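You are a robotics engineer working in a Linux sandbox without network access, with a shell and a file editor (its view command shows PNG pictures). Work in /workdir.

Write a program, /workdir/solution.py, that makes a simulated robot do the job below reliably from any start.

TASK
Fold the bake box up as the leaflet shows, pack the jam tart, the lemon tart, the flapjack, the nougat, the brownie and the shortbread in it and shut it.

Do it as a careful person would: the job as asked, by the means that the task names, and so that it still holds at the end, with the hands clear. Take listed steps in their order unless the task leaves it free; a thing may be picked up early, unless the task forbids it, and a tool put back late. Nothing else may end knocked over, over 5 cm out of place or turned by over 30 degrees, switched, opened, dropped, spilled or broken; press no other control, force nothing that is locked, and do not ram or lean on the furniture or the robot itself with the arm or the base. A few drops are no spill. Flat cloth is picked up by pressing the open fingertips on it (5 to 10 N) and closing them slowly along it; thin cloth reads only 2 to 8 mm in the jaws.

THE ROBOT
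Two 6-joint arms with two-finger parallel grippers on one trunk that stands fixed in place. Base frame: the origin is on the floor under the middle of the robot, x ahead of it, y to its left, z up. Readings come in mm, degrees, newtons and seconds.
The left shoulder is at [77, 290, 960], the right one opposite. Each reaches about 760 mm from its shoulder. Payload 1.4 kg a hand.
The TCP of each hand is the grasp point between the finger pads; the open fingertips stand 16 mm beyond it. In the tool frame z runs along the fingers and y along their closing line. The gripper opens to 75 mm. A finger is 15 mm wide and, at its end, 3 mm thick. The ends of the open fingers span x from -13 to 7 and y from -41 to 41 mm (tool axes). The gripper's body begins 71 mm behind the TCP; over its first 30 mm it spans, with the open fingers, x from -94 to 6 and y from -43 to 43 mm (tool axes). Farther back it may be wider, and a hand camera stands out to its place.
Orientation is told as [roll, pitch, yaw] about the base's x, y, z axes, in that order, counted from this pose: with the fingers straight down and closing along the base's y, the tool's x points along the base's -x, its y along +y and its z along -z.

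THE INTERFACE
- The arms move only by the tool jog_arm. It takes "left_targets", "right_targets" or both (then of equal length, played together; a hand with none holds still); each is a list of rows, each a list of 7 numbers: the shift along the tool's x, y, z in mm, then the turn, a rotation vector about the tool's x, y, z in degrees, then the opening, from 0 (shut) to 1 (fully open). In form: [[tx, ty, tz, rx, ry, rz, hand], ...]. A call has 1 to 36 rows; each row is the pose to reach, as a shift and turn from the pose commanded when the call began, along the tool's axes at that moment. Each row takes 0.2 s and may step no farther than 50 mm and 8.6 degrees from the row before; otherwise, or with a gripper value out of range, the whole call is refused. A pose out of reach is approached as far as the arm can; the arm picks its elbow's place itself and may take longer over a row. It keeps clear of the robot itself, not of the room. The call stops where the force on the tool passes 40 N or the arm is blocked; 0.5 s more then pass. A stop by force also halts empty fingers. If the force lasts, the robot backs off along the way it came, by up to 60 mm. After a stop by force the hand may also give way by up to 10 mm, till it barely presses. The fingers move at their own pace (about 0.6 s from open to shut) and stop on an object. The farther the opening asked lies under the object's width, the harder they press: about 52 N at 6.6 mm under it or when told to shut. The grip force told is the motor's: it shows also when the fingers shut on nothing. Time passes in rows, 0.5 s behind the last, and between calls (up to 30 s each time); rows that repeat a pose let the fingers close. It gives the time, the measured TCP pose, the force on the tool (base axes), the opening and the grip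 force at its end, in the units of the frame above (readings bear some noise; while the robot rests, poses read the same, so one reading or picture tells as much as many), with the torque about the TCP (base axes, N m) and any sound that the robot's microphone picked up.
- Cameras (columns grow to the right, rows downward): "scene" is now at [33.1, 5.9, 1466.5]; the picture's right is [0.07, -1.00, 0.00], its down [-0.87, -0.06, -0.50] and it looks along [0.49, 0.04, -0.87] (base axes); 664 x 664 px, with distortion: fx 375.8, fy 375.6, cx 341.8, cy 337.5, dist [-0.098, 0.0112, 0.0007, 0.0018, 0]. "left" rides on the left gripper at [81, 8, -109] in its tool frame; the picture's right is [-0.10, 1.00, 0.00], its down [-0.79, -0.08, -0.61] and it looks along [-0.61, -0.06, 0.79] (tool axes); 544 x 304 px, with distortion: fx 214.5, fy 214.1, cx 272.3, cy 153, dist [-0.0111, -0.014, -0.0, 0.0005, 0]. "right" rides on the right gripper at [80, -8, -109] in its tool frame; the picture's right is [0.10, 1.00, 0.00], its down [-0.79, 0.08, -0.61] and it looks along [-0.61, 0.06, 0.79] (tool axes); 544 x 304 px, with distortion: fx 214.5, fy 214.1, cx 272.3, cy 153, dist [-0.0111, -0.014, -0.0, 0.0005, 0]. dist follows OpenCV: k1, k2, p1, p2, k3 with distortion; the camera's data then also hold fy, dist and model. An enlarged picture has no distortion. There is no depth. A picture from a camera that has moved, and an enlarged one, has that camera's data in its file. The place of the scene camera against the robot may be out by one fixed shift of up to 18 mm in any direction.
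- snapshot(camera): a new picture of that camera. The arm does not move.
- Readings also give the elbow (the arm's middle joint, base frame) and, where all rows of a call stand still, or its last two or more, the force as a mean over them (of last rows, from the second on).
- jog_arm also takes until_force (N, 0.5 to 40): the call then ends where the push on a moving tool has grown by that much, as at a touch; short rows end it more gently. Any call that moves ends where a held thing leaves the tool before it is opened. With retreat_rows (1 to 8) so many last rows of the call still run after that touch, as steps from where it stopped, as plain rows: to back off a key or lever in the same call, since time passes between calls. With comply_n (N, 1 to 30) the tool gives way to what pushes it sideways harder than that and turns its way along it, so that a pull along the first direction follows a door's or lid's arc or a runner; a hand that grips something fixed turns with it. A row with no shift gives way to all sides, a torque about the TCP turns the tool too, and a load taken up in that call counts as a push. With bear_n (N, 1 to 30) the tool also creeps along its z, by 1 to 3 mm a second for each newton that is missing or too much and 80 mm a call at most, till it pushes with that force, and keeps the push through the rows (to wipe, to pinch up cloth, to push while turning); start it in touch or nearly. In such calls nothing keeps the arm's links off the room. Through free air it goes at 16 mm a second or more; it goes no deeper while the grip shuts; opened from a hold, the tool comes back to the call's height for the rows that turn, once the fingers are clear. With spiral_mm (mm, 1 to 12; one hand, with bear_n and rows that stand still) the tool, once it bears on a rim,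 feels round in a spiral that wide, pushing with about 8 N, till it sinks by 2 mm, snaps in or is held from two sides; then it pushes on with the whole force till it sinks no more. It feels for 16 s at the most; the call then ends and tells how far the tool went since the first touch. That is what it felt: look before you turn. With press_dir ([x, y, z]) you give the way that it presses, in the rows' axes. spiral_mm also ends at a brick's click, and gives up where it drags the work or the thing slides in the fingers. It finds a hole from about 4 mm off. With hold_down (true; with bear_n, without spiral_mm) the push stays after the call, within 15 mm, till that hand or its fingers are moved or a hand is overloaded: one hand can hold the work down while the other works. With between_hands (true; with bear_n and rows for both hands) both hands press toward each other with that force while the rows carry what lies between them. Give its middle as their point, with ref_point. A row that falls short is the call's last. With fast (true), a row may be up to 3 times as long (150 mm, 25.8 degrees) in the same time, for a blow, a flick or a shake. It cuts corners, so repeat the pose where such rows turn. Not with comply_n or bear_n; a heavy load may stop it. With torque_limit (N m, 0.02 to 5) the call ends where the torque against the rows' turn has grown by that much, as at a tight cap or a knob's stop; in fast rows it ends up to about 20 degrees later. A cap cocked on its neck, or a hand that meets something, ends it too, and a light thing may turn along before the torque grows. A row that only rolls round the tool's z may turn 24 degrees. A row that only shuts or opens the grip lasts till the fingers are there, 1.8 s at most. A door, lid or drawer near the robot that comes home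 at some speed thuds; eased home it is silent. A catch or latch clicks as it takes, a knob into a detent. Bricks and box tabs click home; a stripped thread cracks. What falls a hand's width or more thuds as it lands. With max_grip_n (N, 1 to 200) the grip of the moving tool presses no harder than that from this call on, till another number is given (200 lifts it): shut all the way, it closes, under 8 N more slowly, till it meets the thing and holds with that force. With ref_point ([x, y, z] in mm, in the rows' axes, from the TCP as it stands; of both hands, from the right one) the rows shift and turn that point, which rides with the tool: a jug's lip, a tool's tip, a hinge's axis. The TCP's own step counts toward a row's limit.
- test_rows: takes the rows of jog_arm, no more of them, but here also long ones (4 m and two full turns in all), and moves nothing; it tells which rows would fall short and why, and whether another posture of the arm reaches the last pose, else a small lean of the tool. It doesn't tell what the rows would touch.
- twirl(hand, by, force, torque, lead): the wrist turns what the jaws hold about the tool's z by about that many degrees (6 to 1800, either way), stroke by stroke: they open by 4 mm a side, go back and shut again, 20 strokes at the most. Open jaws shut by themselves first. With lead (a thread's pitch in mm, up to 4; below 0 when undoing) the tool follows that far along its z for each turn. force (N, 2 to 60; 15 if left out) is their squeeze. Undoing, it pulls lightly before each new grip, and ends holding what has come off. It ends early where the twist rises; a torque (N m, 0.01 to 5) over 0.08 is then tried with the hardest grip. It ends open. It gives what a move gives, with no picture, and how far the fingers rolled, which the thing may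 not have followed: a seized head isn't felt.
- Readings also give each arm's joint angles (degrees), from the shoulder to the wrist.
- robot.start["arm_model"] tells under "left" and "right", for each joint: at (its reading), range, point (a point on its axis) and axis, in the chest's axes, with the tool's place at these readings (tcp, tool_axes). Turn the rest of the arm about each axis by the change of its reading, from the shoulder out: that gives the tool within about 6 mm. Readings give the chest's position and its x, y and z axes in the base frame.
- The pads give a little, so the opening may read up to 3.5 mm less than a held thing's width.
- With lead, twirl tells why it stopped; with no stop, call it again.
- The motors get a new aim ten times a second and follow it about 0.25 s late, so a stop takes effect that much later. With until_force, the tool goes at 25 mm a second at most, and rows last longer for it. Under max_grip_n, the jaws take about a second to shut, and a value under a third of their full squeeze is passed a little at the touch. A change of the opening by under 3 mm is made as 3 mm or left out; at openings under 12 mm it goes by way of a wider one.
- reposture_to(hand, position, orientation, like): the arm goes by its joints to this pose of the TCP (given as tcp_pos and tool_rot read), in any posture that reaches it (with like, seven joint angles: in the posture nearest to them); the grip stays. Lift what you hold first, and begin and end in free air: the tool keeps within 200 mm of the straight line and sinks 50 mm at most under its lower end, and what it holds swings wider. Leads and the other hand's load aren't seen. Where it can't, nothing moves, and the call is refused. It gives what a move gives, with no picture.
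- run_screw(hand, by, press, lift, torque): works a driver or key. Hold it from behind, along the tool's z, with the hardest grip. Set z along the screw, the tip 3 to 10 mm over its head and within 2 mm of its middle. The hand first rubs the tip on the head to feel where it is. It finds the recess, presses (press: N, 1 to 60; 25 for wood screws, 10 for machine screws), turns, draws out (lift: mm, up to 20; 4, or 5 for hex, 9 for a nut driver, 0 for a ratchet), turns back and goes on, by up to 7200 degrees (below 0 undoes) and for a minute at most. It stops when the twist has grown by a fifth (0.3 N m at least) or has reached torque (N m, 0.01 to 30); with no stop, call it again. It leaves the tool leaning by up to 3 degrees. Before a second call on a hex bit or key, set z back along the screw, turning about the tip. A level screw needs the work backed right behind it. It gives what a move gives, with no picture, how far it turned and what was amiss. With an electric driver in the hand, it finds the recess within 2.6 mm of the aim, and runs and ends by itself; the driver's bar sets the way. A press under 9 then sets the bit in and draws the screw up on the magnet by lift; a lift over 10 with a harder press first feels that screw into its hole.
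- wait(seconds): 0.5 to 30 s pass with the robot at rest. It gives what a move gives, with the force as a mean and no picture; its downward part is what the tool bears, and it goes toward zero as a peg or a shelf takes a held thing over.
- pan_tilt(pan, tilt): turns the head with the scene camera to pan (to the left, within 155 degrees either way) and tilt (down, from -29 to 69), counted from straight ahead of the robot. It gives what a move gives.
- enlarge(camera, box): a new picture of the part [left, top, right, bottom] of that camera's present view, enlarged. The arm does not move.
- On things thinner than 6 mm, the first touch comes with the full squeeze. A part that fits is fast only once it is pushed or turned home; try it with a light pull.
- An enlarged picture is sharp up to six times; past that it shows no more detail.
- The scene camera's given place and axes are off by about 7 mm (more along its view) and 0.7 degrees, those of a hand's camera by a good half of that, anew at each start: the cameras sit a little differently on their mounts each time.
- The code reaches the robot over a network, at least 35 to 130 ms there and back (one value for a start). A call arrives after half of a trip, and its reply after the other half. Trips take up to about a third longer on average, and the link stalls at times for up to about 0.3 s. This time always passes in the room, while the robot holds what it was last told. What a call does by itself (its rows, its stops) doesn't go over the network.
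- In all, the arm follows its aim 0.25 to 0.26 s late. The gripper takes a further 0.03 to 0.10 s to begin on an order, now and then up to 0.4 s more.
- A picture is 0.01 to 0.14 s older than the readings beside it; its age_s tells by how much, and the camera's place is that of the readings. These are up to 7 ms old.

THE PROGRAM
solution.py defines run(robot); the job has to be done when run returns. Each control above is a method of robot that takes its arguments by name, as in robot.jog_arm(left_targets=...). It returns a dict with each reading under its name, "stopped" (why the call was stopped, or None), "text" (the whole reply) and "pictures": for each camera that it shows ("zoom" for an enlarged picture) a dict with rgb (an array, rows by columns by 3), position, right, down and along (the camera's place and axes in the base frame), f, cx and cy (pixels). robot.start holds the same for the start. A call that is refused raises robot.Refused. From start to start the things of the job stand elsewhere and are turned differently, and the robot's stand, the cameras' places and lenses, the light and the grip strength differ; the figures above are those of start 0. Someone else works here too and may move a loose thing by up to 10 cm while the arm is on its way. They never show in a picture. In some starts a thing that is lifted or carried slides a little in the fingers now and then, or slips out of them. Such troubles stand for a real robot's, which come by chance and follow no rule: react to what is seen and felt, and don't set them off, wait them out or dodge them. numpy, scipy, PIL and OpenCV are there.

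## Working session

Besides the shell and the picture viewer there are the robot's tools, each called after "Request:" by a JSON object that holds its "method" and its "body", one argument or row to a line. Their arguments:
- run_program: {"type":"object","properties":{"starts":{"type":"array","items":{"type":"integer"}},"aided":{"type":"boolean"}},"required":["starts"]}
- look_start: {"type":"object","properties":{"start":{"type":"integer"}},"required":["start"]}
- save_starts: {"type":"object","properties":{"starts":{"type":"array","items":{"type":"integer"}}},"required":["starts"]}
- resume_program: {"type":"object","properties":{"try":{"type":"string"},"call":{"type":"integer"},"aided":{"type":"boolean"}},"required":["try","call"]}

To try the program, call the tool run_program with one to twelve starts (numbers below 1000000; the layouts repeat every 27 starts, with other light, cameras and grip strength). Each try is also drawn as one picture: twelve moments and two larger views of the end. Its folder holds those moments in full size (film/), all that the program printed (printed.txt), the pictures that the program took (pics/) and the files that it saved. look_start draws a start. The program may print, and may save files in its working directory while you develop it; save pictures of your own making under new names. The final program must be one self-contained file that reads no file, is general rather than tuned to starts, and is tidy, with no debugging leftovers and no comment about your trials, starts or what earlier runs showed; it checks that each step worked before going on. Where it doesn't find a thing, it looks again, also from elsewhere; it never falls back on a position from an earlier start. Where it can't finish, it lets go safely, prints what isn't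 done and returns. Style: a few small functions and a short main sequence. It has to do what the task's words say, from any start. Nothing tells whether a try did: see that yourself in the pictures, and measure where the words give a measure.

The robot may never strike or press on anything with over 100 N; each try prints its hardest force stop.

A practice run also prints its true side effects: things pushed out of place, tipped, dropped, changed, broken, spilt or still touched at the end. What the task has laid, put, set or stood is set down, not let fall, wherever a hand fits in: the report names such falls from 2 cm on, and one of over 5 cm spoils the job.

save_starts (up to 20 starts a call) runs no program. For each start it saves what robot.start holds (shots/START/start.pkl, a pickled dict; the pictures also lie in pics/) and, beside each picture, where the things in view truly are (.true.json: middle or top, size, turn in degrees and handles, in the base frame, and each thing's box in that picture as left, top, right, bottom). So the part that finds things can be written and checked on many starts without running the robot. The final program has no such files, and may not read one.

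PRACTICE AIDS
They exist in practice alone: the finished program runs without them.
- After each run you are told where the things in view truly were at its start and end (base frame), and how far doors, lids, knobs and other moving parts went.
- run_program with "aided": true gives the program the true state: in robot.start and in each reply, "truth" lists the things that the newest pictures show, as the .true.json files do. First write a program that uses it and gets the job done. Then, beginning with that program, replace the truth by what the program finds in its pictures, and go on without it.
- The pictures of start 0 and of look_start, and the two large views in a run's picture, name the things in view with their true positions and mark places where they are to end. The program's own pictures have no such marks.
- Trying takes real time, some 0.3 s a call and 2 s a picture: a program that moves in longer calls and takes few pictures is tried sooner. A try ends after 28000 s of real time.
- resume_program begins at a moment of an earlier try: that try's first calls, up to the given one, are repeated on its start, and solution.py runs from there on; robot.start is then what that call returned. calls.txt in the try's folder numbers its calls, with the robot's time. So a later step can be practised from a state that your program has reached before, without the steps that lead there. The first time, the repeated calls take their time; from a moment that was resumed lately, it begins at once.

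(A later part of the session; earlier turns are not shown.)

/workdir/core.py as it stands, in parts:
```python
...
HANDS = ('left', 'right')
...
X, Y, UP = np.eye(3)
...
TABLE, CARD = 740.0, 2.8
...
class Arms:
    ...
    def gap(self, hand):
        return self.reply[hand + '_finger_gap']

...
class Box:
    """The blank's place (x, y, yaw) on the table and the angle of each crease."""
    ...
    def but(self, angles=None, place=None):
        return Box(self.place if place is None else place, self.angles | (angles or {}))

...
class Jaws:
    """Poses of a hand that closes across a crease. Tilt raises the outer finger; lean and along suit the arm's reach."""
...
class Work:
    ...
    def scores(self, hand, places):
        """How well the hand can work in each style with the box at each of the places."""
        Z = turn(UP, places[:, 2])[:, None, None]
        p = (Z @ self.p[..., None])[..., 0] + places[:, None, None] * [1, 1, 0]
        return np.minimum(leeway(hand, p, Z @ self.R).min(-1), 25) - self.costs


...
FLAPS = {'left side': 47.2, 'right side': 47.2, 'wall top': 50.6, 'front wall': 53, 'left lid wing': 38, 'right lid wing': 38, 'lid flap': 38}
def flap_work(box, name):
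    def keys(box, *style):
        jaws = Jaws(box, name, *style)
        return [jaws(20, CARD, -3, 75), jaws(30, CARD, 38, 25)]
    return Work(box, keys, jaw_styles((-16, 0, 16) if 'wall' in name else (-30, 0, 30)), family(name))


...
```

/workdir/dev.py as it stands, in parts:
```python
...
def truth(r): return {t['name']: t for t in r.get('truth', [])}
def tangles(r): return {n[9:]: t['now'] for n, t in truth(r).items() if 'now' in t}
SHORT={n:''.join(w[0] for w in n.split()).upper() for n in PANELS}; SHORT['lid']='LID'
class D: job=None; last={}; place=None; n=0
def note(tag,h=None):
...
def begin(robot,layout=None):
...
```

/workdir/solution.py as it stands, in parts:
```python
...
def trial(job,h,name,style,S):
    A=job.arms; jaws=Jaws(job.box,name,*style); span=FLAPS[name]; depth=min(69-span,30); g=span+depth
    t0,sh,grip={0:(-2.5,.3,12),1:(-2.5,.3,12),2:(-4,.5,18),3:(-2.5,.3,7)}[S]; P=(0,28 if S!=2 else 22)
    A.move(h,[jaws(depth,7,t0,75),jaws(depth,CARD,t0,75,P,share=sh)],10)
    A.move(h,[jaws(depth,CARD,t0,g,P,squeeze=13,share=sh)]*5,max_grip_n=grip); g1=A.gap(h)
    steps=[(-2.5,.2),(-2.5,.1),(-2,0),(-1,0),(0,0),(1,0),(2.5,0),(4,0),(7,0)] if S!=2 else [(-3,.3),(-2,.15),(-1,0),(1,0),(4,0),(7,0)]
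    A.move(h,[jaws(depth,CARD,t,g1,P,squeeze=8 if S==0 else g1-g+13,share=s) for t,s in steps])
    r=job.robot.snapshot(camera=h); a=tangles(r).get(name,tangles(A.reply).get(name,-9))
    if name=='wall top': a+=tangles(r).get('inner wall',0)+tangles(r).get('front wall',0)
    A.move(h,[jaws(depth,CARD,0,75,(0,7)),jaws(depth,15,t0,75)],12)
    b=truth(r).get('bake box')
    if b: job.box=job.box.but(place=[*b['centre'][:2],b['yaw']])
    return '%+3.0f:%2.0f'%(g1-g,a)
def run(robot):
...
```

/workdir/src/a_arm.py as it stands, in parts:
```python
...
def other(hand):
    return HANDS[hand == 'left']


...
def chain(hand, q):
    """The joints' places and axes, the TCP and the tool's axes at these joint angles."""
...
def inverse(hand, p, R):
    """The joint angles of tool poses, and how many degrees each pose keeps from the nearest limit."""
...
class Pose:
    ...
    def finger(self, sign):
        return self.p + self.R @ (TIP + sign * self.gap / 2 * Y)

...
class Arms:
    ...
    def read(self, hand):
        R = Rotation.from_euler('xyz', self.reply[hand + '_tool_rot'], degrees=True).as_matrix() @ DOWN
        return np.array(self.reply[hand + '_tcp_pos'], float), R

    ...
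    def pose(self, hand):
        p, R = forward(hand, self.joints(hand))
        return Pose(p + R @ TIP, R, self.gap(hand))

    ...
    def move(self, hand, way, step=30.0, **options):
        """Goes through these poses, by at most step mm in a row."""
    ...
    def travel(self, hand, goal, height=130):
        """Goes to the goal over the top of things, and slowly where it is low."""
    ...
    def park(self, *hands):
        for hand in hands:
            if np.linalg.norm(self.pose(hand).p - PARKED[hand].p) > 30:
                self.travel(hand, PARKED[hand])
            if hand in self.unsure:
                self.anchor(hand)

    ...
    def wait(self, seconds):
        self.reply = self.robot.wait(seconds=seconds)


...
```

Request:
{"method": "run_program", "body": {
  "starts": [2,18],
  "aided": true
}}

```text
start 2: the program ran to its end; ended at 257 s after 133 calls; force stops 0; side effects: none; picture: runs/033_start2/film.png
truly, at the start (base frame, mm): bake box middle [393.0, 192.0, 741.0], turned 7.0 degrees; jam tart middle [399.0, -97.0, 752.0], turned -138.0 degrees; bake box inside top [392.0, 194.0, 743.0], turned 7.0 degrees; lemon tart middle [339.0, -143.0, 752.0], turned -150.0 degrees; flapjack middle [444.0, -157.0, 753.0], turned -139.0 degrees; nougat middle [384.0, -203.0, 754.0], turned -146.0 degrees; brownie middle [489.0, -217.0, 754.0], turned -135.0 degrees; shortbread middle [429.0, -263.0, 752.0], turned -148.0 degrees; baking tray middle [414.0, -180.0, 744.0], turned -143.0 degrees; bake box left front ear middle [291.0, 77.0, 741.0], turned to -0.0 degrees (shut 90.0, open 0.0); bake box left side middle [278.0, 178.0, 741.0], turned to 0.0 degrees (shut 90.0, open 0.0); bake box front wall middle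 [405.0, 92.0, 741.0], turned to -0.0 degrees (shut 90.0, open 0.0); bake box wall top middle [408.0, 66.0, 741.0], turned to -0.0 degrees (shut 90.0, open 0.0); bake box inner wall middle [411.0, 40.0, 741.0], turned to 0.0 degrees (shut 90.0, open 0.0); bake box left back ear middle [267.0, 277.0, 741.0], turned to 0.0 degrees (shut 90.0, open 0.0); bake box back wall middle [381.0, 292.0, 741.0], turned to -0.0 degrees (shut 90.0, open 0.0)
truly, at the end (base frame, mm): bake box middle [356.0, 181.0, 742.0], turned 3.0 degrees; jam tart middle [399.0, -97.0, 752.0], turned -138.0 degrees; bake box inside top [356.0, 183.0, 743.0], turned 3.0 degrees; lemon tart middle [339.0, -143.0, 752.0], turned -150.0 degrees; flapjack middle [444.0, -157.0, 753.0], turned -139.0 degrees; nougat middle [384.0, -203.0, 754.0], turned -146.0 degrees; brownie middle [489.0, -217.0, 754.0], turned -135.0 degrees; shortbread middle [429.0, -263.0, 752.0], turned -148.0 degrees; bake box left lid wing middle [240.0, 373.0, 742.0], turned to 0.0 degrees (shut 90.0, open 0.0); bake box lid flap middle [340.0, 467.0, 741.0], turned to 0.0 degrees (shut 90.0, open 0.0); bake box lid middle [345.0, 376.0, 742.0], turned to -0.0 degrees (shut 90.0, open 0.0); bake box left back ear middle [236.0, 274.0, 742.0], turned to 0.0 degrees (shut 90.0, open 0.0); bake box back wall middle [350.0, 282.0, 742.0], turned to -0.0 degrees (shut 90.0, open 0.0); bake box right lid wing middle [449.0, 385.0, 742.0], turned to 0.0 degrees (shut 90.0, open 0.0); bake box left side middle [241.0, 175.0, 742.0], turned to 0.3 degrees (shut 90.0, open 0.0); bake box right back ear middle [465.0, 287.0, 742.0], turned to 0.0 degrees (shut 90.0, open 0.0)
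truly, parts that move: bake box left front ear turns from 90 (shut) to 0 (open) degrees: -0 at the start, -0 to -0 on the way, 0 at the end; bake box left side turns from 90 (shut) to 0 (open) degrees: 0 at the start, 0 to 1.3 on the way, 0.3 at the end; bake box front wall turns from 90 (shut) to 0 (open) degrees: -0 at the start, -0 to -0 on the way, 0 at the end; bake box wall top turns from 90 (shut) to 0 (open) degrees: -0 at the start, -0 to -0 on the way, -0 at the end; bake box inner wall turns from 90 (shut) to 0 (open) degrees: 0 at the start, 0 to 0 on the way, -0 at the end; bake box left back ear turns from 90 (shut) to 0 (open) degrees: 0 at the start, 0 to 0 on the way, 0 at the end; bake box back wall turns from 90 (shut) to 0 (open) degrees: -0 at the start, -0 to -0 on the way, -0 at the end; bake box left lid wing turns from 90 (shut) to 0 (open) degrees: 0 at the start, 0 to 0 on the way, 0 at the end
  8   look  [393 192   7   0] 
left side left (1, 20, 0)  -6: 0 -12: 0  -5: 0  -9: 1 [394. 188.   7.]
left side left (-1, 0, 0) -12: 1 -13: 1 -11: 1 -13: 1 [396. 184.   8.]
left side left (-1, 20, 0) -11: 1 -13: 1 -12: 0 -14: 0 [394. 183.   8.]
right side left (1, -20, 0) -11:12 -13: 0 -13: 0 -13: 0 [374. 184.   6.]
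right side left (1, 0, 0) -12:12 -11: 0 -13: 0 -11: 0 [355. 186.   4.]
right side left (1, 20, 0) -12:10 -11: 0 -12: 0 -12: 0 [358. 181.   4.]

start 18: the program crashed; ended at 46 s after 24 calls; force stops 1, the hardest at 40 N; side effects: none; picture: runs/033_start18/film.png
truly, at the start (base frame, mm): bake box middle [405.0, 189.0, 741.0], turned -89.0 degrees; jam tart middle [385.0, -54.0, 752.0], turned -176.0 degrees; bake box inside top [407.0, 189.0, 743.0], turned -89.0 degrees; lemon tart middle [309.0, -53.0, 752.0], turned 172.0 degrees; flapjack middle [384.0, -129.0, 753.0], turned -177.0 degrees; nougat middle [308.0, -128.0, 754.0], turned 176.0 degrees; brownie middle [383.0, -204.0, 754.0], turned -173.0 degrees; shortbread middle [307.0, -203.0, 752.0], turned 174.0 degrees; baking tray middle [346.0, -129.0, 744.0], turned 179.0 degrees; bake box right front ear middle [304.0, 72.0, 741.0], turned to -0.0 degrees (shut 90.0, open 0.0); bake box front wall middle [305.0, 187.0, 741.0], turned to -0.0 degrees (shut 90.0, open 0.0); bake box right side middle [407.0, 73.0, 741.0], turned to 0.0 degrees (shut 90.0, open 0.0); bake box wall top middle [278.0, 186.0, 741.0], turned to -0.0 degrees (shut 90.0, open 0.0); bake box inner wall middle [251.0, 186.0, 741.0], turned to 0.0 degrees (shut 90.0, open 0.0); bake box right back ear middle [507.0, 75.0, 741.0], turned to 0.0 degrees (shut 90.0, open 0.0); bake box left front ear middle [300.0, 302.0, 741.0], turned to -0.0 degrees (shut 90.0, open 0.0)
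truly, at the end (base frame, mm): bake box middle [407.0, 190.0, 742.0], turned -90.0 degrees; jam tart middle [385.0, -54.0, 752.0], turned -176.0 degrees; bake box inside top [409.0, 190.0, 743.0], turned -90.0 degrees; lemon tart middle [309.0, -53.0, 752.0], turned 172.0 degrees; flapjack middle [384.0, -129.0, 753.0], turned -177.0 degrees; nougat middle [308.0, -128.0, 754.0], turned 176.0 degrees; brownie middle [383.0, -204.0, 754.0], turned -173.0 degrees; shortbread middle [307.0, -203.0, 752.0], turned 174.0 degrees; bake box left side middle [406.0, 305.0, 742.0], turned to 0.5 degrees (shut 90.0, open 0.0); bake box left front ear middle [304.0, 304.0, 742.0], turned to 0.1 degrees (shut 90.0, open 0.0); bake box left back ear middle [506.0, 306.0, 742.0], turned to 0.0 degrees (shut 90.0, open 0.0); bake box front wall middle [307.0, 189.0, 742.0], turned to 0.0 degrees (shut 90.0, open 0.0); bake box back wall middle [508.0, 191.0, 742.0], turned to -0.0 degrees (shut 90.0, open 0.0); bake box wall top middle [280.0, 189.0, 742.0], turned to -0.0 degrees (shut 90.0, open 0.0); bake box inner wall middle [254.0, 189.0, 742.0], turned to -0.0 degrees (shut 90.0, open 0.0); bake box left lid wing middle [605.0, 296.0, 742.0], turned to 0.0 degrees (shut 90.0, open 0.0)
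truly, parts that move: bake box right front ear turns from 90 (shut) to 0 (open) degrees: -0 at the start, -0 to -0 on the way, -0 at the end; bake box front wall turns from 90 (shut) to 0 (open) degrees: -0 at the start, -0 to 0.1 on the way, 0 at the end; bake box right side turns from 90 (shut) to 0 (open) degrees: 0 at the start, 0 to 0 on the way, 0 at the end; bake box wall top turns from 90 (shut) to 0 (open) degrees: -0 at the start, -0 to -0 on the way, -0 at the end; bake box inner wall turns from 90 (shut) to 0 (open) degrees: 0 at the start, 0 to 0 on the way, -0 at the end; bake box right back ear turns from 90 (shut) to 0 (open) degrees: 0 at the start, 0 to 0 on the way, 0 at the end; bake box left front ear turns from 90 (shut) to 0 (open) degrees: -0 at the start, -0 to 0.1 on the way, 0.1 at the end; bake box left side turns from 90 (shut) to 0 (open) degrees: 0 at the start, 0 to 14.2 on the way, 0.5 at the end
  8   look  [405 189 -89   0] 
 46 STOP stopped in row 6 (left hand): the force on the tool passed its limit at 40 N (the readings are from after the stop); the commanded pose is now the measured one  [407 190 -90   0] g 65.1 f 0
Traceback (most recent call last):
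  File "solution.py", line 25, in run
    print(name,h,style,*[trial(job,h,name,style,S) for S in (0,1,2,3)],job.box.place,flush=True)
                         ~~~~~^^^^^^^^^^^^^^^^^^^^
  File "solution.py", line 9, in trial
    A.move(h,[jaws(depth,CARD,t,g1,P,squeeze=8 if S==0 else g1-g+13,share=s) for t,s in steps])
    ~~~~~~^^^^^^^^^^^^^^^^^^^^^^^^^^^^^^^^^^^^^^^^^^^^^^^^^^^^^^^^^^^^^^^^^^^^^^^^^^^^^^^^^^^^^
  File "/workdir/core.py", line 214, in move
    raise Trouble(f"the {hand} arm was stopped: {self.reply['stopped'] or 'its way is out of reach'}")
core.Trouble: the left arm was stopped: stopped in row 6 (left hand): the force on the tool passed its limit at 40 N (the readings are from after the stop); the commanded pose is now the measured one
```

```bash
cd /workdir; python - <<'E'
s=open('solution.py').read()
a=s.index("    t0,sh,grip="); b=s.index("    r=job.robot.snapshot")
s=s[:a]+'''    t0,sh,grip,F={0:(-2.5,.3,12,26),1:(-2.5,.3,12,20),2:(-4,.5,12,20),3:(-4,.3,16,20)}[S]; P=(0,F)
    A.move(h,[jaws(depth,7,t0,75),jaws(depth,CARD-3,t0,75),jaws(depth,CARD-3,t0,75),jaws(depth,CARD,t0,75,P,share=sh)],8)
    A.move(h,[jaws(depth,CARD,t0,g,P,squeeze=9,share=sh)]*5,max_grip_n=grip); g1=A.gap(h); F1=np.linalg.norm(A.reply[h+'_force'])
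    steps=[(-2.5,.2),(-2.5,.1),(-2,0),(-1,0),(0,0),(1,0),(2.5,0),(4,0),(7,0)] if S<2 else [(-3.3,.3),(-2.7,.2),(-2,.1),(-1,0),(0,0),(1,0),(2.5,0),(4,0),(7,0)]
    A.move(h,[jaws(depth,CARD,t,g1,P,squeeze=10,share=s) for t,s in steps]); F2=np.linalg.norm(A.reply[h+'_force']); g2=A.gap(h)
'''+s[b:]
s=s.replace("return '%+3.0f:%2.0f'%(g1-g,a)","return '| %+.0f %+.0f F%.0f %.0f a%2.0f'%(g1-g,g2-g,F1,F2,a)").replace("[jaws(depth,CARD,0,75,(0,7)),jaws(depth,15,t0,75)]","[jaws(depth,CARD,0,75,(0,7)),jaws(depth,CARD-1,0,75),jaws(depth,15,t0,75)]").replace("ok[:3]","ok[::2][:2]")
open('solution.py','w').write(s)
E
```

```text
(no output)
```

Request:
{"method": "run_program", "body": {
  "starts": [2,18],
  "aided": true
}}

```text
start 2: the program ran to its end; ended at 279 s after 134 calls; force stops 0; side effects: none; picture: runs/034_start2/film.png
truly, at the start (base frame, mm): bake box middle [393.0, 192.0, 741.0], turned 7.0 degrees; jam tart middle [399.0, -97.0, 752.0], turned -138.0 degrees; bake box inside top [392.0, 194.0, 743.0], turned 7.0 degrees; lemon tart middle [339.0, -143.0, 752.0], turned -150.0 degrees; flapjack middle [444.0, -157.0, 753.0], turned -139.0 degrees; nougat middle [384.0, -203.0, 754.0], turned -146.0 degrees; brownie middle [489.0, -217.0, 754.0], turned -135.0 degrees; shortbread middle [429.0, -263.0, 752.0], turned -148.0 degrees; baking tray middle [414.0, -180.0, 744.0], turned -143.0 degrees; bake box left front ear middle [291.0, 77.0, 741.0], turned to -0.0 degrees (shut 90.0, open 0.0); bake box left side middle [278.0, 178.0, 741.0], turned to 0.0 degrees (shut 90.0, open 0.0); bake box front wall middle [405.0, 92.0, 741.0], turned to -0.0 degrees (shut 90.0, open 0.0); bake box wall top middle [408.0, 66.0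, 741.0], turned to -0.0 degrees (shut 90.0, open 0.0); bake box inner wall middle [411.0, 40.0, 741.0], turned to 0.0 degrees (shut 90.0, open 0.0); bake box left back ear middle [267.0, 277.0, 741.0], turned to 0.0 degrees (shut 90.0, open 0.0); bake box back wall middle [381.0, 292.0, 741.0], turned to -0.0 degrees (shut 90.0, open 0.0)
truly, at the end (base frame, mm): bake box middle [402.0, 180.0, 742.0], turned 4.0 degrees; jam tart middle [399.0, -97.0, 752.0], turned -138.0 degrees; bake box inside top [402.0, 181.0, 743.0], turned 4.0 degrees; lemon tart middle [339.0, -143.0, 752.0], turned -150.0 degrees; flapjack middle [444.0, -157.0, 753.0], turned -139.0 degrees; nougat middle [384.0, -203.0, 754.0], turned -146.0 degrees; brownie middle [489.0, -217.0, 754.0], turned -135.0 degrees; shortbread middle [429.0, -263.0, 752.0], turned -148.0 degrees; bake box left lid wing middle [285.0, 371.0, 743.0], turned to 5.5 degrees (shut 90.0, open 0.0); bake box lid flap middle [384.0, 465.0, 742.0], turned to 0.1 degrees (shut 90.0, open 0.0); bake box lid middle [390.0, 374.0, 741.0], turned to 0.0 degrees (shut 90.0, open 0.0); bake box left back ear middle [281.0, 272.0, 742.0], turned to 0.0 degrees (shut 90.0, open 0.0); bake box back wall middle [396.0, 280.0, 742.0], turned to -0.0 degrees (shut 90.0, open 0.0); bake box right lid wing middle [494.0, 384.0, 742.0], turned to 0.0 degrees (shut 90.0, open 0.0); baking tray middle [414.0, -180.0, 744.0], turned -143.0 degrees; bake box left side middle [287.0, 172.0, 742.0], turned to 0.9 degrees (shut 90.0, open 0.0)
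truly, parts that move: bake box left front ear turns from 90 (shut) to 0 (open) degrees: -0 at the start, -0 to -0 on the way, 0 at the end; bake box left side turns from 90 (shut) to 0 (open) degrees: 0 at the start, 0 to 14.6 on the way, 0.9 at the end; bake box front wall turns from 90 (shut) to 0 (open) degrees: -0 at the start, -0 to -0 on the way, 0 at the end; bake box wall top turns from 90 (shut) to 0 (open) degrees: -0 at the start, -0 to -0 on the way, -0 at the end; bake box inner wall turns from 90 (shut) to 0 (open) degrees: 0 at the start, 0 to 0 on the way, -0 at the end; bake box left back ear turns from 90 (shut) to 0 (open) degrees: 0 at the start, 0 to 0 on the way, 0 at the end; bake box back wall turns from 90 (shut) to 0 (open) degrees: -0 at the start, -0.1 to -0 on the way, -0 at the end; bake box left lid wing turns from 90 (shut) to 0 (open) degrees: 0 at the start, -1 to 28.6 on the way, 5.5 at the end
  8   look  [393 192   7   0] 
left side left (1, 20, 0) | +0 -7 F18 18 a 0 | -3 -12 F12 12 a 0 | -8 -17 F14 12 a 0 | -8 -17 F11 13 a15 [391. 194.   6.]
left side left (-1, 20, 0) | +1 -1 F16 16 a13 | -3 -13 F13 13 a 0 | -4 -13 F16 7 a 0 | -7 -18 F14 13 a 0 [393. 195.   6.]
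right side left (1, -20, 0) | -5 -15 F16 17 a 0 | -9 -21 F11 12 a 0 | -9 -20 F9 10 a 0 | -8 -18 F12 11 a 0 [388. 195.   6.]
right side left (1, 20, 0) | -9 -17 F18 19 a11 | -10 -20 F11 14 a10 | -10 -20 F11 12 a 0 | -9 -18 F11 12 a 0 [390. 192.   6.]
left lid wing left (1, -20, 0) | -8 -18 F23 20 a 0 | +6 +0 F20 15 a20 | +6 +0 F20 18 a26 | +1 -7 F19 12 a28 [387. 190.   5.]
left lid wing left (1, 20, 0) | -8 -16 F19 19 a 6 | -9 -21 F16 15 a 6 | -9 -18 F15 15 a 6 | -10 -18 F16 16 a 6 [400. 181.   4.]

start 18: the program ran to its end; ended at 155 s after 69 calls; force stops 0; side effects: none; picture: runs/034_start18/film.png
truly, at the start (base frame, mm): bake box middle [405.0, 189.0, 741.0], turned -89.0 degrees; jam tart middle [385.0, -54.0, 752.0], turned -176.0 degrees; bake box inside top [407.0, 189.0, 743.0], turned -89.0 degrees; lemon tart middle [309.0, -53.0, 752.0], turned 172.0 degrees; flapjack middle [384.0, -129.0, 753.0], turned -177.0 degrees; nougat middle [308.0, -128.0, 754.0], turned 176.0 degrees; brownie middle [383.0, -204.0, 754.0], turned -173.0 degrees; shortbread middle [307.0, -203.0, 752.0], turned 174.0 degrees; baking tray middle [346.0, -129.0, 744.0], turned 179.0 degrees; bake box right front ear middle [304.0, 72.0, 741.0], turned to -0.0 degrees (shut 90.0, open 0.0); bake box front wall middle [305.0, 187.0, 741.0], turned to -0.0 degrees (shut 90.0, open 0.0); bake box right side middle [407.0, 73.0, 741.0], turned to 0.0 degrees (shut 90.0, open 0.0); bake box wall top middle [278.0, 186.0, 741.0], turned to -0.0 degrees (shut 90.0, open 0.0); bake box inner wall middle [251.0, 186.0, 741.0], turned to 0.0 degrees (shut 90.0, open 0.0); bake box right back ear middle [507.0, 75.0, 741.0], turned to 0.0 degrees (shut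 90.0, open 0.0); bake box left front ear middle [300.0, 302.0, 741.0], turned to -0.0 degrees (shut 90.0, open 0.0)
truly, at the end (base frame, mm): bake box middle [406.0, 196.0, 742.0], turned -88.0 degrees; jam tart middle [385.0, -54.0, 752.0], turned -176.0 degrees; bake box inside top [408.0, 196.0, 743.0], turned -88.0 degrees; lemon tart middle [309.0, -53.0, 752.0], turned 172.0 degrees; flapjack middle [384.0, -129.0, 753.0], turned -177.0 degrees; nougat middle [308.0, -128.0, 754.0], turned 176.0 degrees; brownie middle [383.0, -204.0, 754.0], turned -173.0 degrees; shortbread middle [307.0, -203.0, 752.0], turned 174.0 degrees; bake box left front ear middle [300.0, 308.0, 742.0], turned to 0.0 degrees (shut 90.0, open 0.0); bake box left side middle [402.0, 311.0, 742.0], turned to 0.0 degrees (shut 90.0, open 0.0); bake box inner wall middle [253.0, 191.0, 742.0], turned to -0.0 degrees (shut 90.0, open 0.0); bake box wall top middle [279.0, 192.0, 742.0], turned to 0.0 degrees (shut 90.0, open 0.0); bake box front wall middle [306.0, 193.0, 742.0], turned to 0.0 degrees (shut 90.0, open 0.0); baking tray middle [346.0, -129.0, 744.0], turned 179.0 degrees; bake box left back ear middle [502.0, 314.0, 742.0], turned to 0.0 degrees (shut 90.0, open 0.0)
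truly, parts that move: bake box right front ear turns from 90 (shut) to 0 (open) degrees: -0 at the start, -0 to -0 on the way, 0 at the end; bake box front wall turns from 90 (shut) to 0 (open) degrees: -0 at the start, -0 to -0 on the way, 0 at the end; bake box right side turns from 90 (shut) to 0 (open) degrees: 0 at the start, 0 to 14.3 on the way, 0 at the end; bake box wall top turns from 90 (shut) to 0 (open) degrees: -0 at the start, -0 to -0 on the way, 0 at the end; bake box inner wall turns from 90 (shut) to 0 (open) degrees: 0 at the start, 0 to 0 on the way, -0 at the end; bake box right back ear turns from 90 (shut) to 0 (open) degrees: 0 at the start, 0 to 0 on the way, 0 at the end; bake box left front ear turns from 90 (shut) to 0 (open) degrees: -0 at the start, -0 to -0 on the way, 0 at the end; bake box left side turns from 90 (shut) to 0 (open) degrees: 0 at the start, 0 to 13.5 on the way, 0 at the end
  8   look  [405 189 -89   0] 
left side left (1, -20, 0) | -1 -2 F22 23 a12 | -2 -4 F19 17 a12 | -8 -9 F19 23 a14 | -6 -8 F19 22 a13 [405. 194. -89.]
right side left (-1, 0, 0) | +1 +0 F24 23 a14 | -1 -2 F17 18 a14 | -7 -8 F19 17 a14 | -4 -5 F19 18 a14 [406. 189. -89.]
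left lid wing left (1, -20, 0) | +2 +1 F24 24 a13 | -0 -10 F18 18 a 0 | -7 -10 F19 20 a14 | -7 -10 F19 18 a14 [407. 198. -88.]
```

```bash
cd /workdir; cat > solution.py <<'E'
import sys; sys.path.insert(0,'/workdir')
from dev import *
def trial(job,h,name,style,S):
    A=job.arms; jaws=Jaws(job.box,name,*style); span=FLAPS[name]; depth=min(69-span,30); g=span+depth
    t0,sh,grip={0:(-2.5,.25,8),1:(-4,.25,8),2:(-1.5,.25,8),3:(-4.5,.25,9)}[S]; P=(0,26)
    def where():
        p=A.pose(h); return np.array([(jaws.foot-p.finger(s*style[0]))@jaws.out for s in (-1,1)])
    A.move(h,[jaws(depth,7,t0,75),jaws(depth,CARD-3,t0,75),jaws(depth,CARD-3,t0,75)]+[jaws(depth,CARD,t0,75,P,share=sh)]*2,8)
    F0=A.reply[h+'_force'][2]; dz=np.clip((25-F0)*.45,-4,7); jaws.foot=jaws.foot-dz*UP
    A.move(h,[jaws(depth,CARD,t0,75,P,share=sh)]*3); w0=where()
    if S<3:
        A.move(h,[jaws(depth,CARD,t0,g,P,squeeze=9,share=sh)]*5,max_grip_n=grip); g1=A.gap(h); F1=A.reply[h+'_force'][2]; w1=where()
        A.move(h,[jaws(depth,CARD,t,min(g1,g),P,squeeze=10,share=np.interp(t,[t0,t0+1.5],[sh,0])) for t in np.r_[np.arange(t0,1,.6),2.5,4,7]])
    else:
        g1=75; F1=A.reply[h+'_force'][2]; w1=w0
        A.move(h,[jaws(depth,CARD,t,g,P,squeeze=np.clip(3.2*(t-t0)-2,-6,16),share=np.interp(t,[t0,-1],[sh,0])) for t in np.r_[np.arange(t0,1,.4),2.5,4,7]],max_grip_n=grip)
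    F2=A.reply[h+'_force'][2]; g2=A.gap(h)
    r=job.robot.snapshot(camera=h); a=tangles(r).get(name,tangles(A.reply).get(name,-9))
    A.move(h,[jaws(depth,CARD,0,75,(0,7)),jaws(depth,CARD-1,0,75),jaws(depth,18,t0,75)],12)
    b=truth(r).get('bake box')
    if b: job.box=job.box.but(place=[*b['centre'][:2],b['yaw']])
    return '| %+.0f %+.0f i%+.0f o%+.0f F%.0f %.0f %.0f a%2.0f'%(g1-g,g2-g,*(w1-w0),F0,F1,F2,a)
def run(robot):
    job=begin(robot); A=job.arms; A.park(*HANDS); job.look(None); job.box=Box(job.box.place)
    for name in ('left side','right side','left lid wing'):
        w=flap_work(job.box,name)
        sc={h:w.scores(h,job.box.place[None])[0]+w.costs for h in HANDS}; h=max(HANDS,key=lambda h:(sc[h]>8).sum())
        ok=[s for s,v in zip(w.styles,sc[h]) if v>8 and s[2]==0 and s[1] in (-20,0,20)]
        A.park(other(h))
        for style in ok[::2][:2]:
            A.travel(h,Jaws(job.box,name,*style)(22,22,-2.5,75))
            print(SHORT[name],style[:2],*[trial(job,h,name,style,S) for S in (0,1,2,3)],job.box.place,flush=True)
    A.park(*HANDS)
E
```

```text
(no output)
```

Request:
{"method": "run_program", "body": {
  "starts": [2],
  "aided": true
}}

```text
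start 2: the program ran to its end; ended at 329 s after 152 calls; force stops 0; side effects: none; picture: runs/035_start2/film.png
truly, at the start (base frame, mm): bake box middle [393.0, 192.0, 741.0], turned 7.0 degrees; jam tart middle [399.0, -97.0, 752.0], turned -138.0 degrees; bake box inside top [392.0, 194.0, 743.0], turned 7.0 degrees; lemon tart middle [339.0, -143.0, 752.0], turned -150.0 degrees; flapjack middle [444.0, -157.0, 753.0], turned -139.0 degrees; nougat middle [384.0, -203.0, 754.0], turned -146.0 degrees; brownie middle [489.0, -217.0, 754.0], turned -135.0 degrees; shortbread middle [429.0, -263.0, 752.0], turned -148.0 degrees; baking tray middle [414.0, -180.0, 744.0], turned -143.0 degrees; bake box left front ear middle [291.0, 77.0, 741.0], turned to -0.0 degrees (shut 90.0, open 0.0); bake box left side middle [278.0, 178.0, 741.0], turned to 0.0 degrees (shut 90.0, open 0.0); bake box front wall middle [405.0, 92.0, 741.0], turned to -0.0 degrees (shut 90.0, open 0.0); bake box wall top middle [408.0, 66.0, 741.0], turned to -0.0 degrees (shut 90.0, open 0.0); bake box inner wall middle [411.0, 40.0, 741.0], turned to 0.0 degrees (shut 90.0, open 0.0); bake box left back ear middle [267.0, 277.0, 741.0], turned to 0.0 degrees (shut 90.0, open 0.0); bake box back wall middle [381.0, 292.0, 741.0], turned to -0.0 degrees (shut 90.0, open 0.0)
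truly, at the end (base frame, mm): bake box middle [402.0, 177.0, 742.0], turned 1.0 degrees; jam tart middle [399.0, -97.0, 752.0], turned -138.0 degrees; bake box inside top [402.0, 178.0, 743.0], turned 1.0 degrees; lemon tart middle [339.0, -143.0, 752.0], turned -150.0 degrees; flapjack middle [444.0, -157.0, 753.0], turned -139.0 degrees; nougat middle [384.0, -203.0, 754.0], turned -146.0 degrees; brownie middle [489.0, -217.0, 754.0], turned -135.0 degrees; shortbread middle [429.0, -263.0, 752.0], turned -148.0 degrees; bake box left lid wing middle [292.0, 372.0, 742.0], turned to -0.0 degrees (shut 90.0, open 0.0); bake box lid flap middle [395.0, 462.0, 742.0], turned to 0.1 degrees (shut 90.0, open 0.0); bake box lid middle [397.0, 372.0, 742.0], turned to 0.0 degrees (shut 90.0, open 0.0); bake box left back ear middle [284.0, 273.0, 742.0], turned to 0.1 degrees (shut 90.0, open 0.0); bake box back wall middle [399.0, 277.0, 742.0], turned to -0.0 degrees (shut 90.0, open 0.0); bake box right lid wing middle [502.0, 377.0, 742.0], turned to 0.1 degrees (shut 90.0, open 0.0); bake box left side middle [286.0, 174.0, 742.0], turned to 0.3 degrees (shut 90.0, open 0.0); baking tray middle [414.0, -180.0, 744.0], turned -143.0 degrees
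truly, parts that move: bake box left front ear turns from 90 (shut) to 0 (open) degrees: -0 at the start, -0 to 0.1 on the way, 0.1 at the end; bake box left side turns from 90 (shut) to 0 (open) degrees: 0 at the start, -0.8 to 1.2 on the way, 0.3 at the end; bake box front wall turns from 90 (shut) to 0 (open) degrees: -0 at the start, -0 to 0.1 on the way, 0 at the end; bake box wall top turns from 90 (shut) to 0 (open) degrees: -0 at the start, -0 to -0 on the way, -0 at the end; bake box inner wall turns from 90 (shut) to 0 (open) degrees: 0 at the start, 0 to 0 on the way, -0 at the end; bake box left back ear turns from 90 (shut) to 0 (open) degrees: 0 at the start, 0 to 0.1 on the way, 0.1 at the end; bake box back wall turns from 90 (shut) to 0 (open) degrees: -0 at the start, -0.1 to -0 on the way, -0 at the end; bake box left lid wing turns from 90 (shut) to 0 (open) degrees: 0 at the start, -0.4 to 0.2 on the way, -0 at the end
  8   look  [393 192   7   0] 
LS (1, 20) | +1 -9 i+2 o+7 F14 24 20 a 0 | -3 -14 i-3 o+6 F14 22 19 a 0 | -4 -12 i-2 o+8 F10 28 22 a 0 | +6 -17 i+0 o+0 F12 24 16 a 1 [389. 191.   6.]
LS (-1, 20) | -8 -16 i+0 o+14 F11 21 16 a 0 | -7 -19 i+1 o+13 F13 23 14 a 0 | -7 -17 i-0 o+12 F11 23 14 a 0 | +6 -17 i+0 o+0 F13 24 17 a 0 [394. 188.   6.]
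RS (1, -20) | -8 -19 i-11 o+2 F13 14 9 a 1 | -10 -20 i-10 o+5 F12 13 12 a 1 | -8 -19 i-7 o+6 F12 14 12 a 0 | +6 -16 i+0 o+0 F12 16 11 a 0 [384. 188.   5.]
RS (1, 20) | -8 -18 i-2 o+12 F14 14 13 a 0 | -10 -20 i-4 o+11 F13 13 14 a 0 | -9 -18 i-1 o+14 F12 15 14 a 0 | +6 -15 i+0 o+0 F14 16 13 a 0 [384. 184.   5.]
LLW (1, -20) | -10 -20 i-14 o+3 F22 27 17 a 0 | -10 -20 i-14 o+1 F24 25 19 a 0 | -10 -22 i-13 o+3 F18 26 20 a 0 | +7 -16 i+0 o+0 F25 27 16 a 0 [387. 184.   3.]
LLW (1, 20) | -9 -20 i-15 o+0 F21 20 17 a 0 | -10 -20 i-15 o+1 F22 21 20 a 0 | -7 -16 i-12 o+2 F20 19 21 a 0 | +7 -16 i+0 o+0 F20 21 17 a 0 [399. 178.   2.]
```

```bash
cd /workdir; cat > solution.py <<'E'
import sys; sys.path.insert(0,'/workdir')
from dev import *
def run(robot):
    job=begin(robot); A=job.arms; A.park(*HANDS); job.look(None); job.box=Box(job.box.place); h='left'; L=[]
    for name,style in (('left side',(-1,20,0)),('right side',(1,0,0))) if job.box.place[2]>-60 else (('right side',(-1,0,0)),):
        jaws=Jaws(job.box,name,*style); depth=21.8
        A.travel(h,jaws(22,22,-2.5,75)); print(name)
        def st(tag):
            P=A.pose(h); fi,fo=P.finger(-style[0]),P.finger(style[0]); c=lambda p:np.array([(jaws.foot-p)@jaws.out,p[2]-TABLE])
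            q=inverse(h,*A.read(h))[0]; dq=inverse(h,*A.told[h][:2])[0]-q; pts,ax,p,R=chain(h,q)
            tau=-(np.cross(ax,p-pts)@A.reply[h+'_force']/1000+ax@A.reply[h+'_ft_torque'])
            print(tag,'in',c(fi),'out',c(fo),'F',A.reply[h+'_force'],'dq',dq,'k',(tau/np.radians(dq))[1:5].round())
            r=robot.snapshot(camera=h); t=truth(r).get('bake box')
            pickle.dump(dict(hand=h,names=[],reply={k:v for k,v in A.reply.items() if k!='pictures'},pic=dict(r['pictures'][h]),place=[*t['centre'][:2],t['yaw']] if t else job.box.place,angles=job.box.angles),open('look%03d.pkl'%D.n,'wb')); D.n+=1
        A.move(h,[jaws(depth,7,-2.5,75)]+[jaws(depth,CARD-3,-2.5,75)]*3,8); st('touch')
        for F in (8,16,26):
            A.move(h,[jaws(depth,CARD,-2.5,75,(0,F),share=.3)]*2,8); A.wait(.5); st('p%d'%F)
        A.move(h,[jaws(depth,CARD-1,-2.5,75),jaws(depth,22,0,75)],10); note('')
    A.park(h)
E
```

```text
(no output)
```

Request:
{"method": "run_program", "body": {
  "starts": [2,18],
  "aided": true
}}

```text
start 2: the program ran to its end; ended at 50 s after 32 calls; force stops 0; side effects: none; picture: runs/036_start2/film.png
truly, at the start (base frame, mm): bake box middle [393.0, 192.0, 741.0], turned 7.0 degrees; jam tart middle [399.0, -97.0, 752.0], turned -138.0 degrees; bake box inside top [392.0, 194.0, 743.0], turned 7.0 degrees; lemon tart middle [339.0, -143.0, 752.0], turned -150.0 degrees; flapjack middle [444.0, -157.0, 753.0], turned -139.0 degrees; nougat middle [384.0, -203.0, 754.0], turned -146.0 degrees; brownie middle [489.0, -217.0, 754.0], turned -135.0 degrees; shortbread middle [429.0, -263.0, 752.0], turned -148.0 degrees; baking tray middle [414.0, -180.0, 744.0], turned -143.0 degrees; bake box left front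 ear middle [291.0, 77.0, 741.0], turned to -0.0 degrees (shut 90.0, open 0.0); bake box left side middle [278.0, 178.0, 741.0], turned to 0.0 degrees (shut 90.0, open 0.0); bake box front wall middle [405.0, 92.0, 741.0], turned to -0.0 degrees (shut 90.0, open 0.0); bake box wall top middle [408.0, 66.0, 741.0], turned to -0.0 degrees (shut 90.0, open 0.0); bake box inner wall middle [411.0, 40.0, 741.0], turned to 0.0 degrees (shut 90.0, open 0.0); bake box left back ear middle [267.0, 277.0, 741.0], turned to 0.0 degrees (shut 90.0, open 0.0); bake box back wall middle [381.0, 292.0, 741.0], turned to -0.0 degrees (shut 90.0, open 0.0)
truly, at the end (base frame, mm): bake box middle [393.0, 192.0, 742.0], turned 7.0 degrees; jam tart middle [399.0, -97.0, 752.0], turned -138.0 degrees; bake box inside top [393.0, 194.0, 743.0], turned 7.0 degrees; lemon tart middle [339.0, -143.0, 752.0], turned -150.0 degrees; flapjack middle [444.0, -157.0, 753.0], turned -139.0 degrees; nougat middle [384.0, -203.0, 754.0], turned -146.0 degrees; brownie middle [489.0, -217.0, 754.0], turned -135.0 degrees; shortbread middle [429.0, -263.0, 752.0], turned -148.0 degrees; bake box left lid wing middle [265.0, 376.0, 742.0], turned to 0.0 degrees (shut 90.0, open 0.0); bake box lid flap middle [359.0, 476.0, 741.0], turned to -0.0 degrees (shut 90.0, open 0.0); bake box lid middle [369.0, 386.0, 742.0], turned to -0.0 degrees (shut 90.0, open 0.0); bake box left back ear middle [267.0, 277.0, 742.0], turned to 0.0 degrees (shut 90.0, open 0.0); bake box back wall middle [381.0, 292.0, 742.0], turned to 0.0 degrees (shut 90.0, open 0.0); bake box right lid wing middle [473.0, 401.0, 742.0], turned to -0.0 degrees (shut 90.0, open 0.0); bake box left side middle [278.0, 178.0, 742.0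], turned to 0.0 degrees (shut 90.0, open 0.0); baking tray middle [414.0, -180.0, 744.0], turned -143.0 degrees
truly, parts that move: bake box left front ear turns from 90 (shut) to 0 (open) degrees: -0 at the start, -0 to -0 on the way, -0 at the end; bake box left side turns from 90 (shut) to 0 (open) degrees: 0 at the start, 0 to 0 on the way, 0 at the end; bake box front wall turns from 90 (shut) to 0 (open) degrees: -0 at the start, -0 to -0 on the way, -0 at the end; bake box wall top turns from 90 (shut) to 0 (open) degrees: -0 at the start, -0 to -0 on the way, -0 at the end; bake box inner wall turns from 90 (shut) to 0 (open) degrees: 0 at the start, 0 to 0 on the way, -0 at the end; bake box left back ear turns from 90 (shut) to 0 (open) degrees: 0 at the start, 0 to 0 on the way, 0 at the end; bake box back wall turns from 90 (shut) to 0 (open) degrees: -0 at the start, -0 to -0 on the way, 0 at the end; bake box left lid wing turns from 90 (shut) to 0 (open) degrees: 0 at the start, 0 to 0 on the way, 0 at the end
  8   look  [393 192   7   0] 
left side
touch in [19.7  3.6] out [-55.    0.5] F [-2.8, 0.9, 11.0] dq [-0.1  1.8  0.2 -1.9 -0.6  0.1] k [ 72. 210.   0.   7.]
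p8 in [19.   3.4] out [-55.7   0.7] F [-0.7, -0.2, 8.7] dq [ 0.2  1.5  1.3  1.4 -0.3  0.2] k [80. 64. 17.  1.]
p16 in [17.1  2.1] out [-57.6  -0.3] F [-0.8, -0.3, 15.8] dq [ 0.1  2.8  2.1  3.5  0.2 -0.7] k [ 81.  76.  14. -11.]
p26 in [12.9 -0.1] out [-61.9  -1.9] F [-1.9, -1.9, 21.9] dq [ 0.3  4.4  3.   6.1  0.6 -1.6] k [70. 73. 10. 26.]
 26    
right side
touch in [20.8  2.4] out [-54.4  -0.4] F [-2.1, -0.4, 1.8] dq [ 0.1  1.   0.1 -0.   0.6  0.3] k [  20. -145.  733.   11.]
p8 in [24.1 -5.5] out [-51.   -9.5] F [-1.2, 0.7, 3.6] dq [ 0.1  1.6  0.9 -0.8 -0.5  0.2] k [49. 26. 18. 24.]
p16 in [23.9 -8.3] out [-50.8 -12. ] F [-1.2, -0.2, 11.2] dq [ 0.3  3.8  1.8 -2.  -2.   0.5] k [74. 74.  5. 12.]
p26 in [ 23.7 -11. ] out [-50.6 -14.7] F [-2.8, 0.0, 20.1] dq [ 0.3  6.4  3.2 -4.1 -3.7  0.8] k [78. 69.  7. 12.]
 44

start 18: the program ran to its end; ended at 32 s after 19 calls; force stops 0; side effects: none; picture: runs/036_start18/film.png
truly, at the start (base frame, mm): bake box middle [405.0, 189.0, 741.0], turned -89.0 degrees; jam tart middle [385.0, -54.0, 752.0], turned -176.0 degrees; bake box inside top [407.0, 189.0, 743.0], turned -89.0 degrees; lemon tart middle [309.0, -53.0, 752.0], turned 172.0 degrees; flapjack middle [384.0, -129.0, 753.0], turned -177.0 degrees; nougat middle [308.0, -128.0, 754.0], turned 176.0 degrees; brownie middle [383.0, -204.0, 754.0], turned -173.0 degrees; shortbread middle [307.0, -203.0, 752.0], turned 174.0 degrees; baking tray middle [346.0, -129.0, 744.0], turned 179.0 degrees; bake box right front ear middle [304.0, 72.0, 741.0], turned to -0.0 degrees (shut 90.0, open 0.0); bake box front wall middle [305.0, 187.0, 741.0], turned to -0.0 degrees (shut 90.0, open 0.0); bake box right side middle [407.0, 73.0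, 741.0], turned to 0.0 degrees (shut 90.0, open 0.0); bake box wall top middle [278.0, 186.0, 741.0], turned to -0.0 degrees (shut 90.0, open 0.0); bake box inner wall middle [251.0, 186.0, 741.0], turned to 0.0 degrees (shut 90.0, open 0.0); bake box right back ear middle [507.0, 75.0, 741.0], turned to 0.0 degrees (shut 90.0, open 0.0); bake box left front ear middle [300.0, 302.0, 741.0], turned to -0.0 degrees (shut 90.0, open 0.0)
truly, at the end (base frame, mm): bake box middle [405.0, 189.0, 742.0], turned -89.0 degrees; jam tart middle [385.0, -54.0, 752.0], turned -176.0 degrees; bake box inside top [407.0, 189.0, 743.0], turned -89.0 degrees; lemon tart middle [309.0, -53.0, 752.0], turned 172.0 degrees; flapjack middle [384.0, -129.0, 753.0], turned -177.0 degrees; nougat middle [308.0, -128.0, 754.0], turned 176.0 degrees; brownie middle [383.0, -204.0, 754.0], turned -173.0 degrees; shortbread middle [307.0, -203.0, 752.0], turned 174.0 degrees; bake box left front ear middle [300.0, 302.0, 742.0], turned to 0.0 degrees (shut 90.0, open 0.0); bake box left side middle [403.0, 304.0, 742.0], turned to 0.0 degrees (shut 90.0, open 0.0); bake box inner wall middle [251.0, 186.0, 742.0], turned to -0.0 degrees (shut 90.0, open 0.0); bake box wall top middle [278.0, 186.0, 742.0], turned to -0.0 degrees (shut 90.0, open 0.0); bake box front wall middle [305.0, 187.0, 742.0], turned to 0.0 degrees (shut 90.0, open 0.0); baking tray middle [346.0, -129.0, 744.0], turned 179.0 degrees; bake box left back ear middle [502.0, 305.0, 742.0], turned to 0.0 degrees (shut 90.0, open 0.0)
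truly, parts that move: bake box right front ear turns from 90 (shut) to 0 (open) degrees: -0 at the start, -0 to -0 on the way, 0 at the end; bake box front wall turns from 90 (shut) to 0 (open) degrees: -0 at the start, -0 to -0 on the way, 0 at the end; bake box right side turns from 90 (shut) to 0 (open) degrees: 0 at the start, 0 to 0 on the way, 0 at the end; bake box wall top turns from 90 (shut) to 0 (open) degrees: -0 at the start, -0 to -0 on the way, -0 at the end; bake box inner wall turns from 90 (shut) to 0 (open) degrees: 0 at the start, 0 to 0 on the way, -0 at the end; bake box right back ear turns from 90 (shut) to 0 (open) degrees: 0 at the start, 0 to 0 on the way, 0 at the end; bake box left front ear turns from 90 (shut) to 0 (open) degrees: -0 at the start, -0 to -0 on the way, 0 at the end; bake box left side turns from 90 (shut) to 0 (open) degrees: 0 at the start, 0 to 0 on the way, 0 at the end
  8   look  [405 189 -89   0] 
right side
touch in [22.   2.7] out [-52.9  -0.6] F [2.8, -1.0, 3.1] dq [-0.2  0.9  0.2 -0.6  0.3 -0.1] k [121. 462. -73.  13.]
p8 in [21.2  1.5] out [-53.5  -1.7] F [-0.4, 0.6, 8.4] dq [-0.1  2.3  1.  -1.9  0.5 -0.2] k [85. 91.  7. 32.]
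p16 in [21.3 -0.3] out [-53.5  -3.1] F [-0.9, 0.7, 14.7] dq [-0.2  4.2  1.9 -3.9  1.  -0.5] k [76. 70. 11. 20.]
p26 in [21.3 -1.7] out [-53.4  -4.7] F [1.2, 0.1, 24.8] dq [-0.2  6.8  3.  -6.5  0.9 -0.5] k [82. 89.  8.  4.]
 26
```

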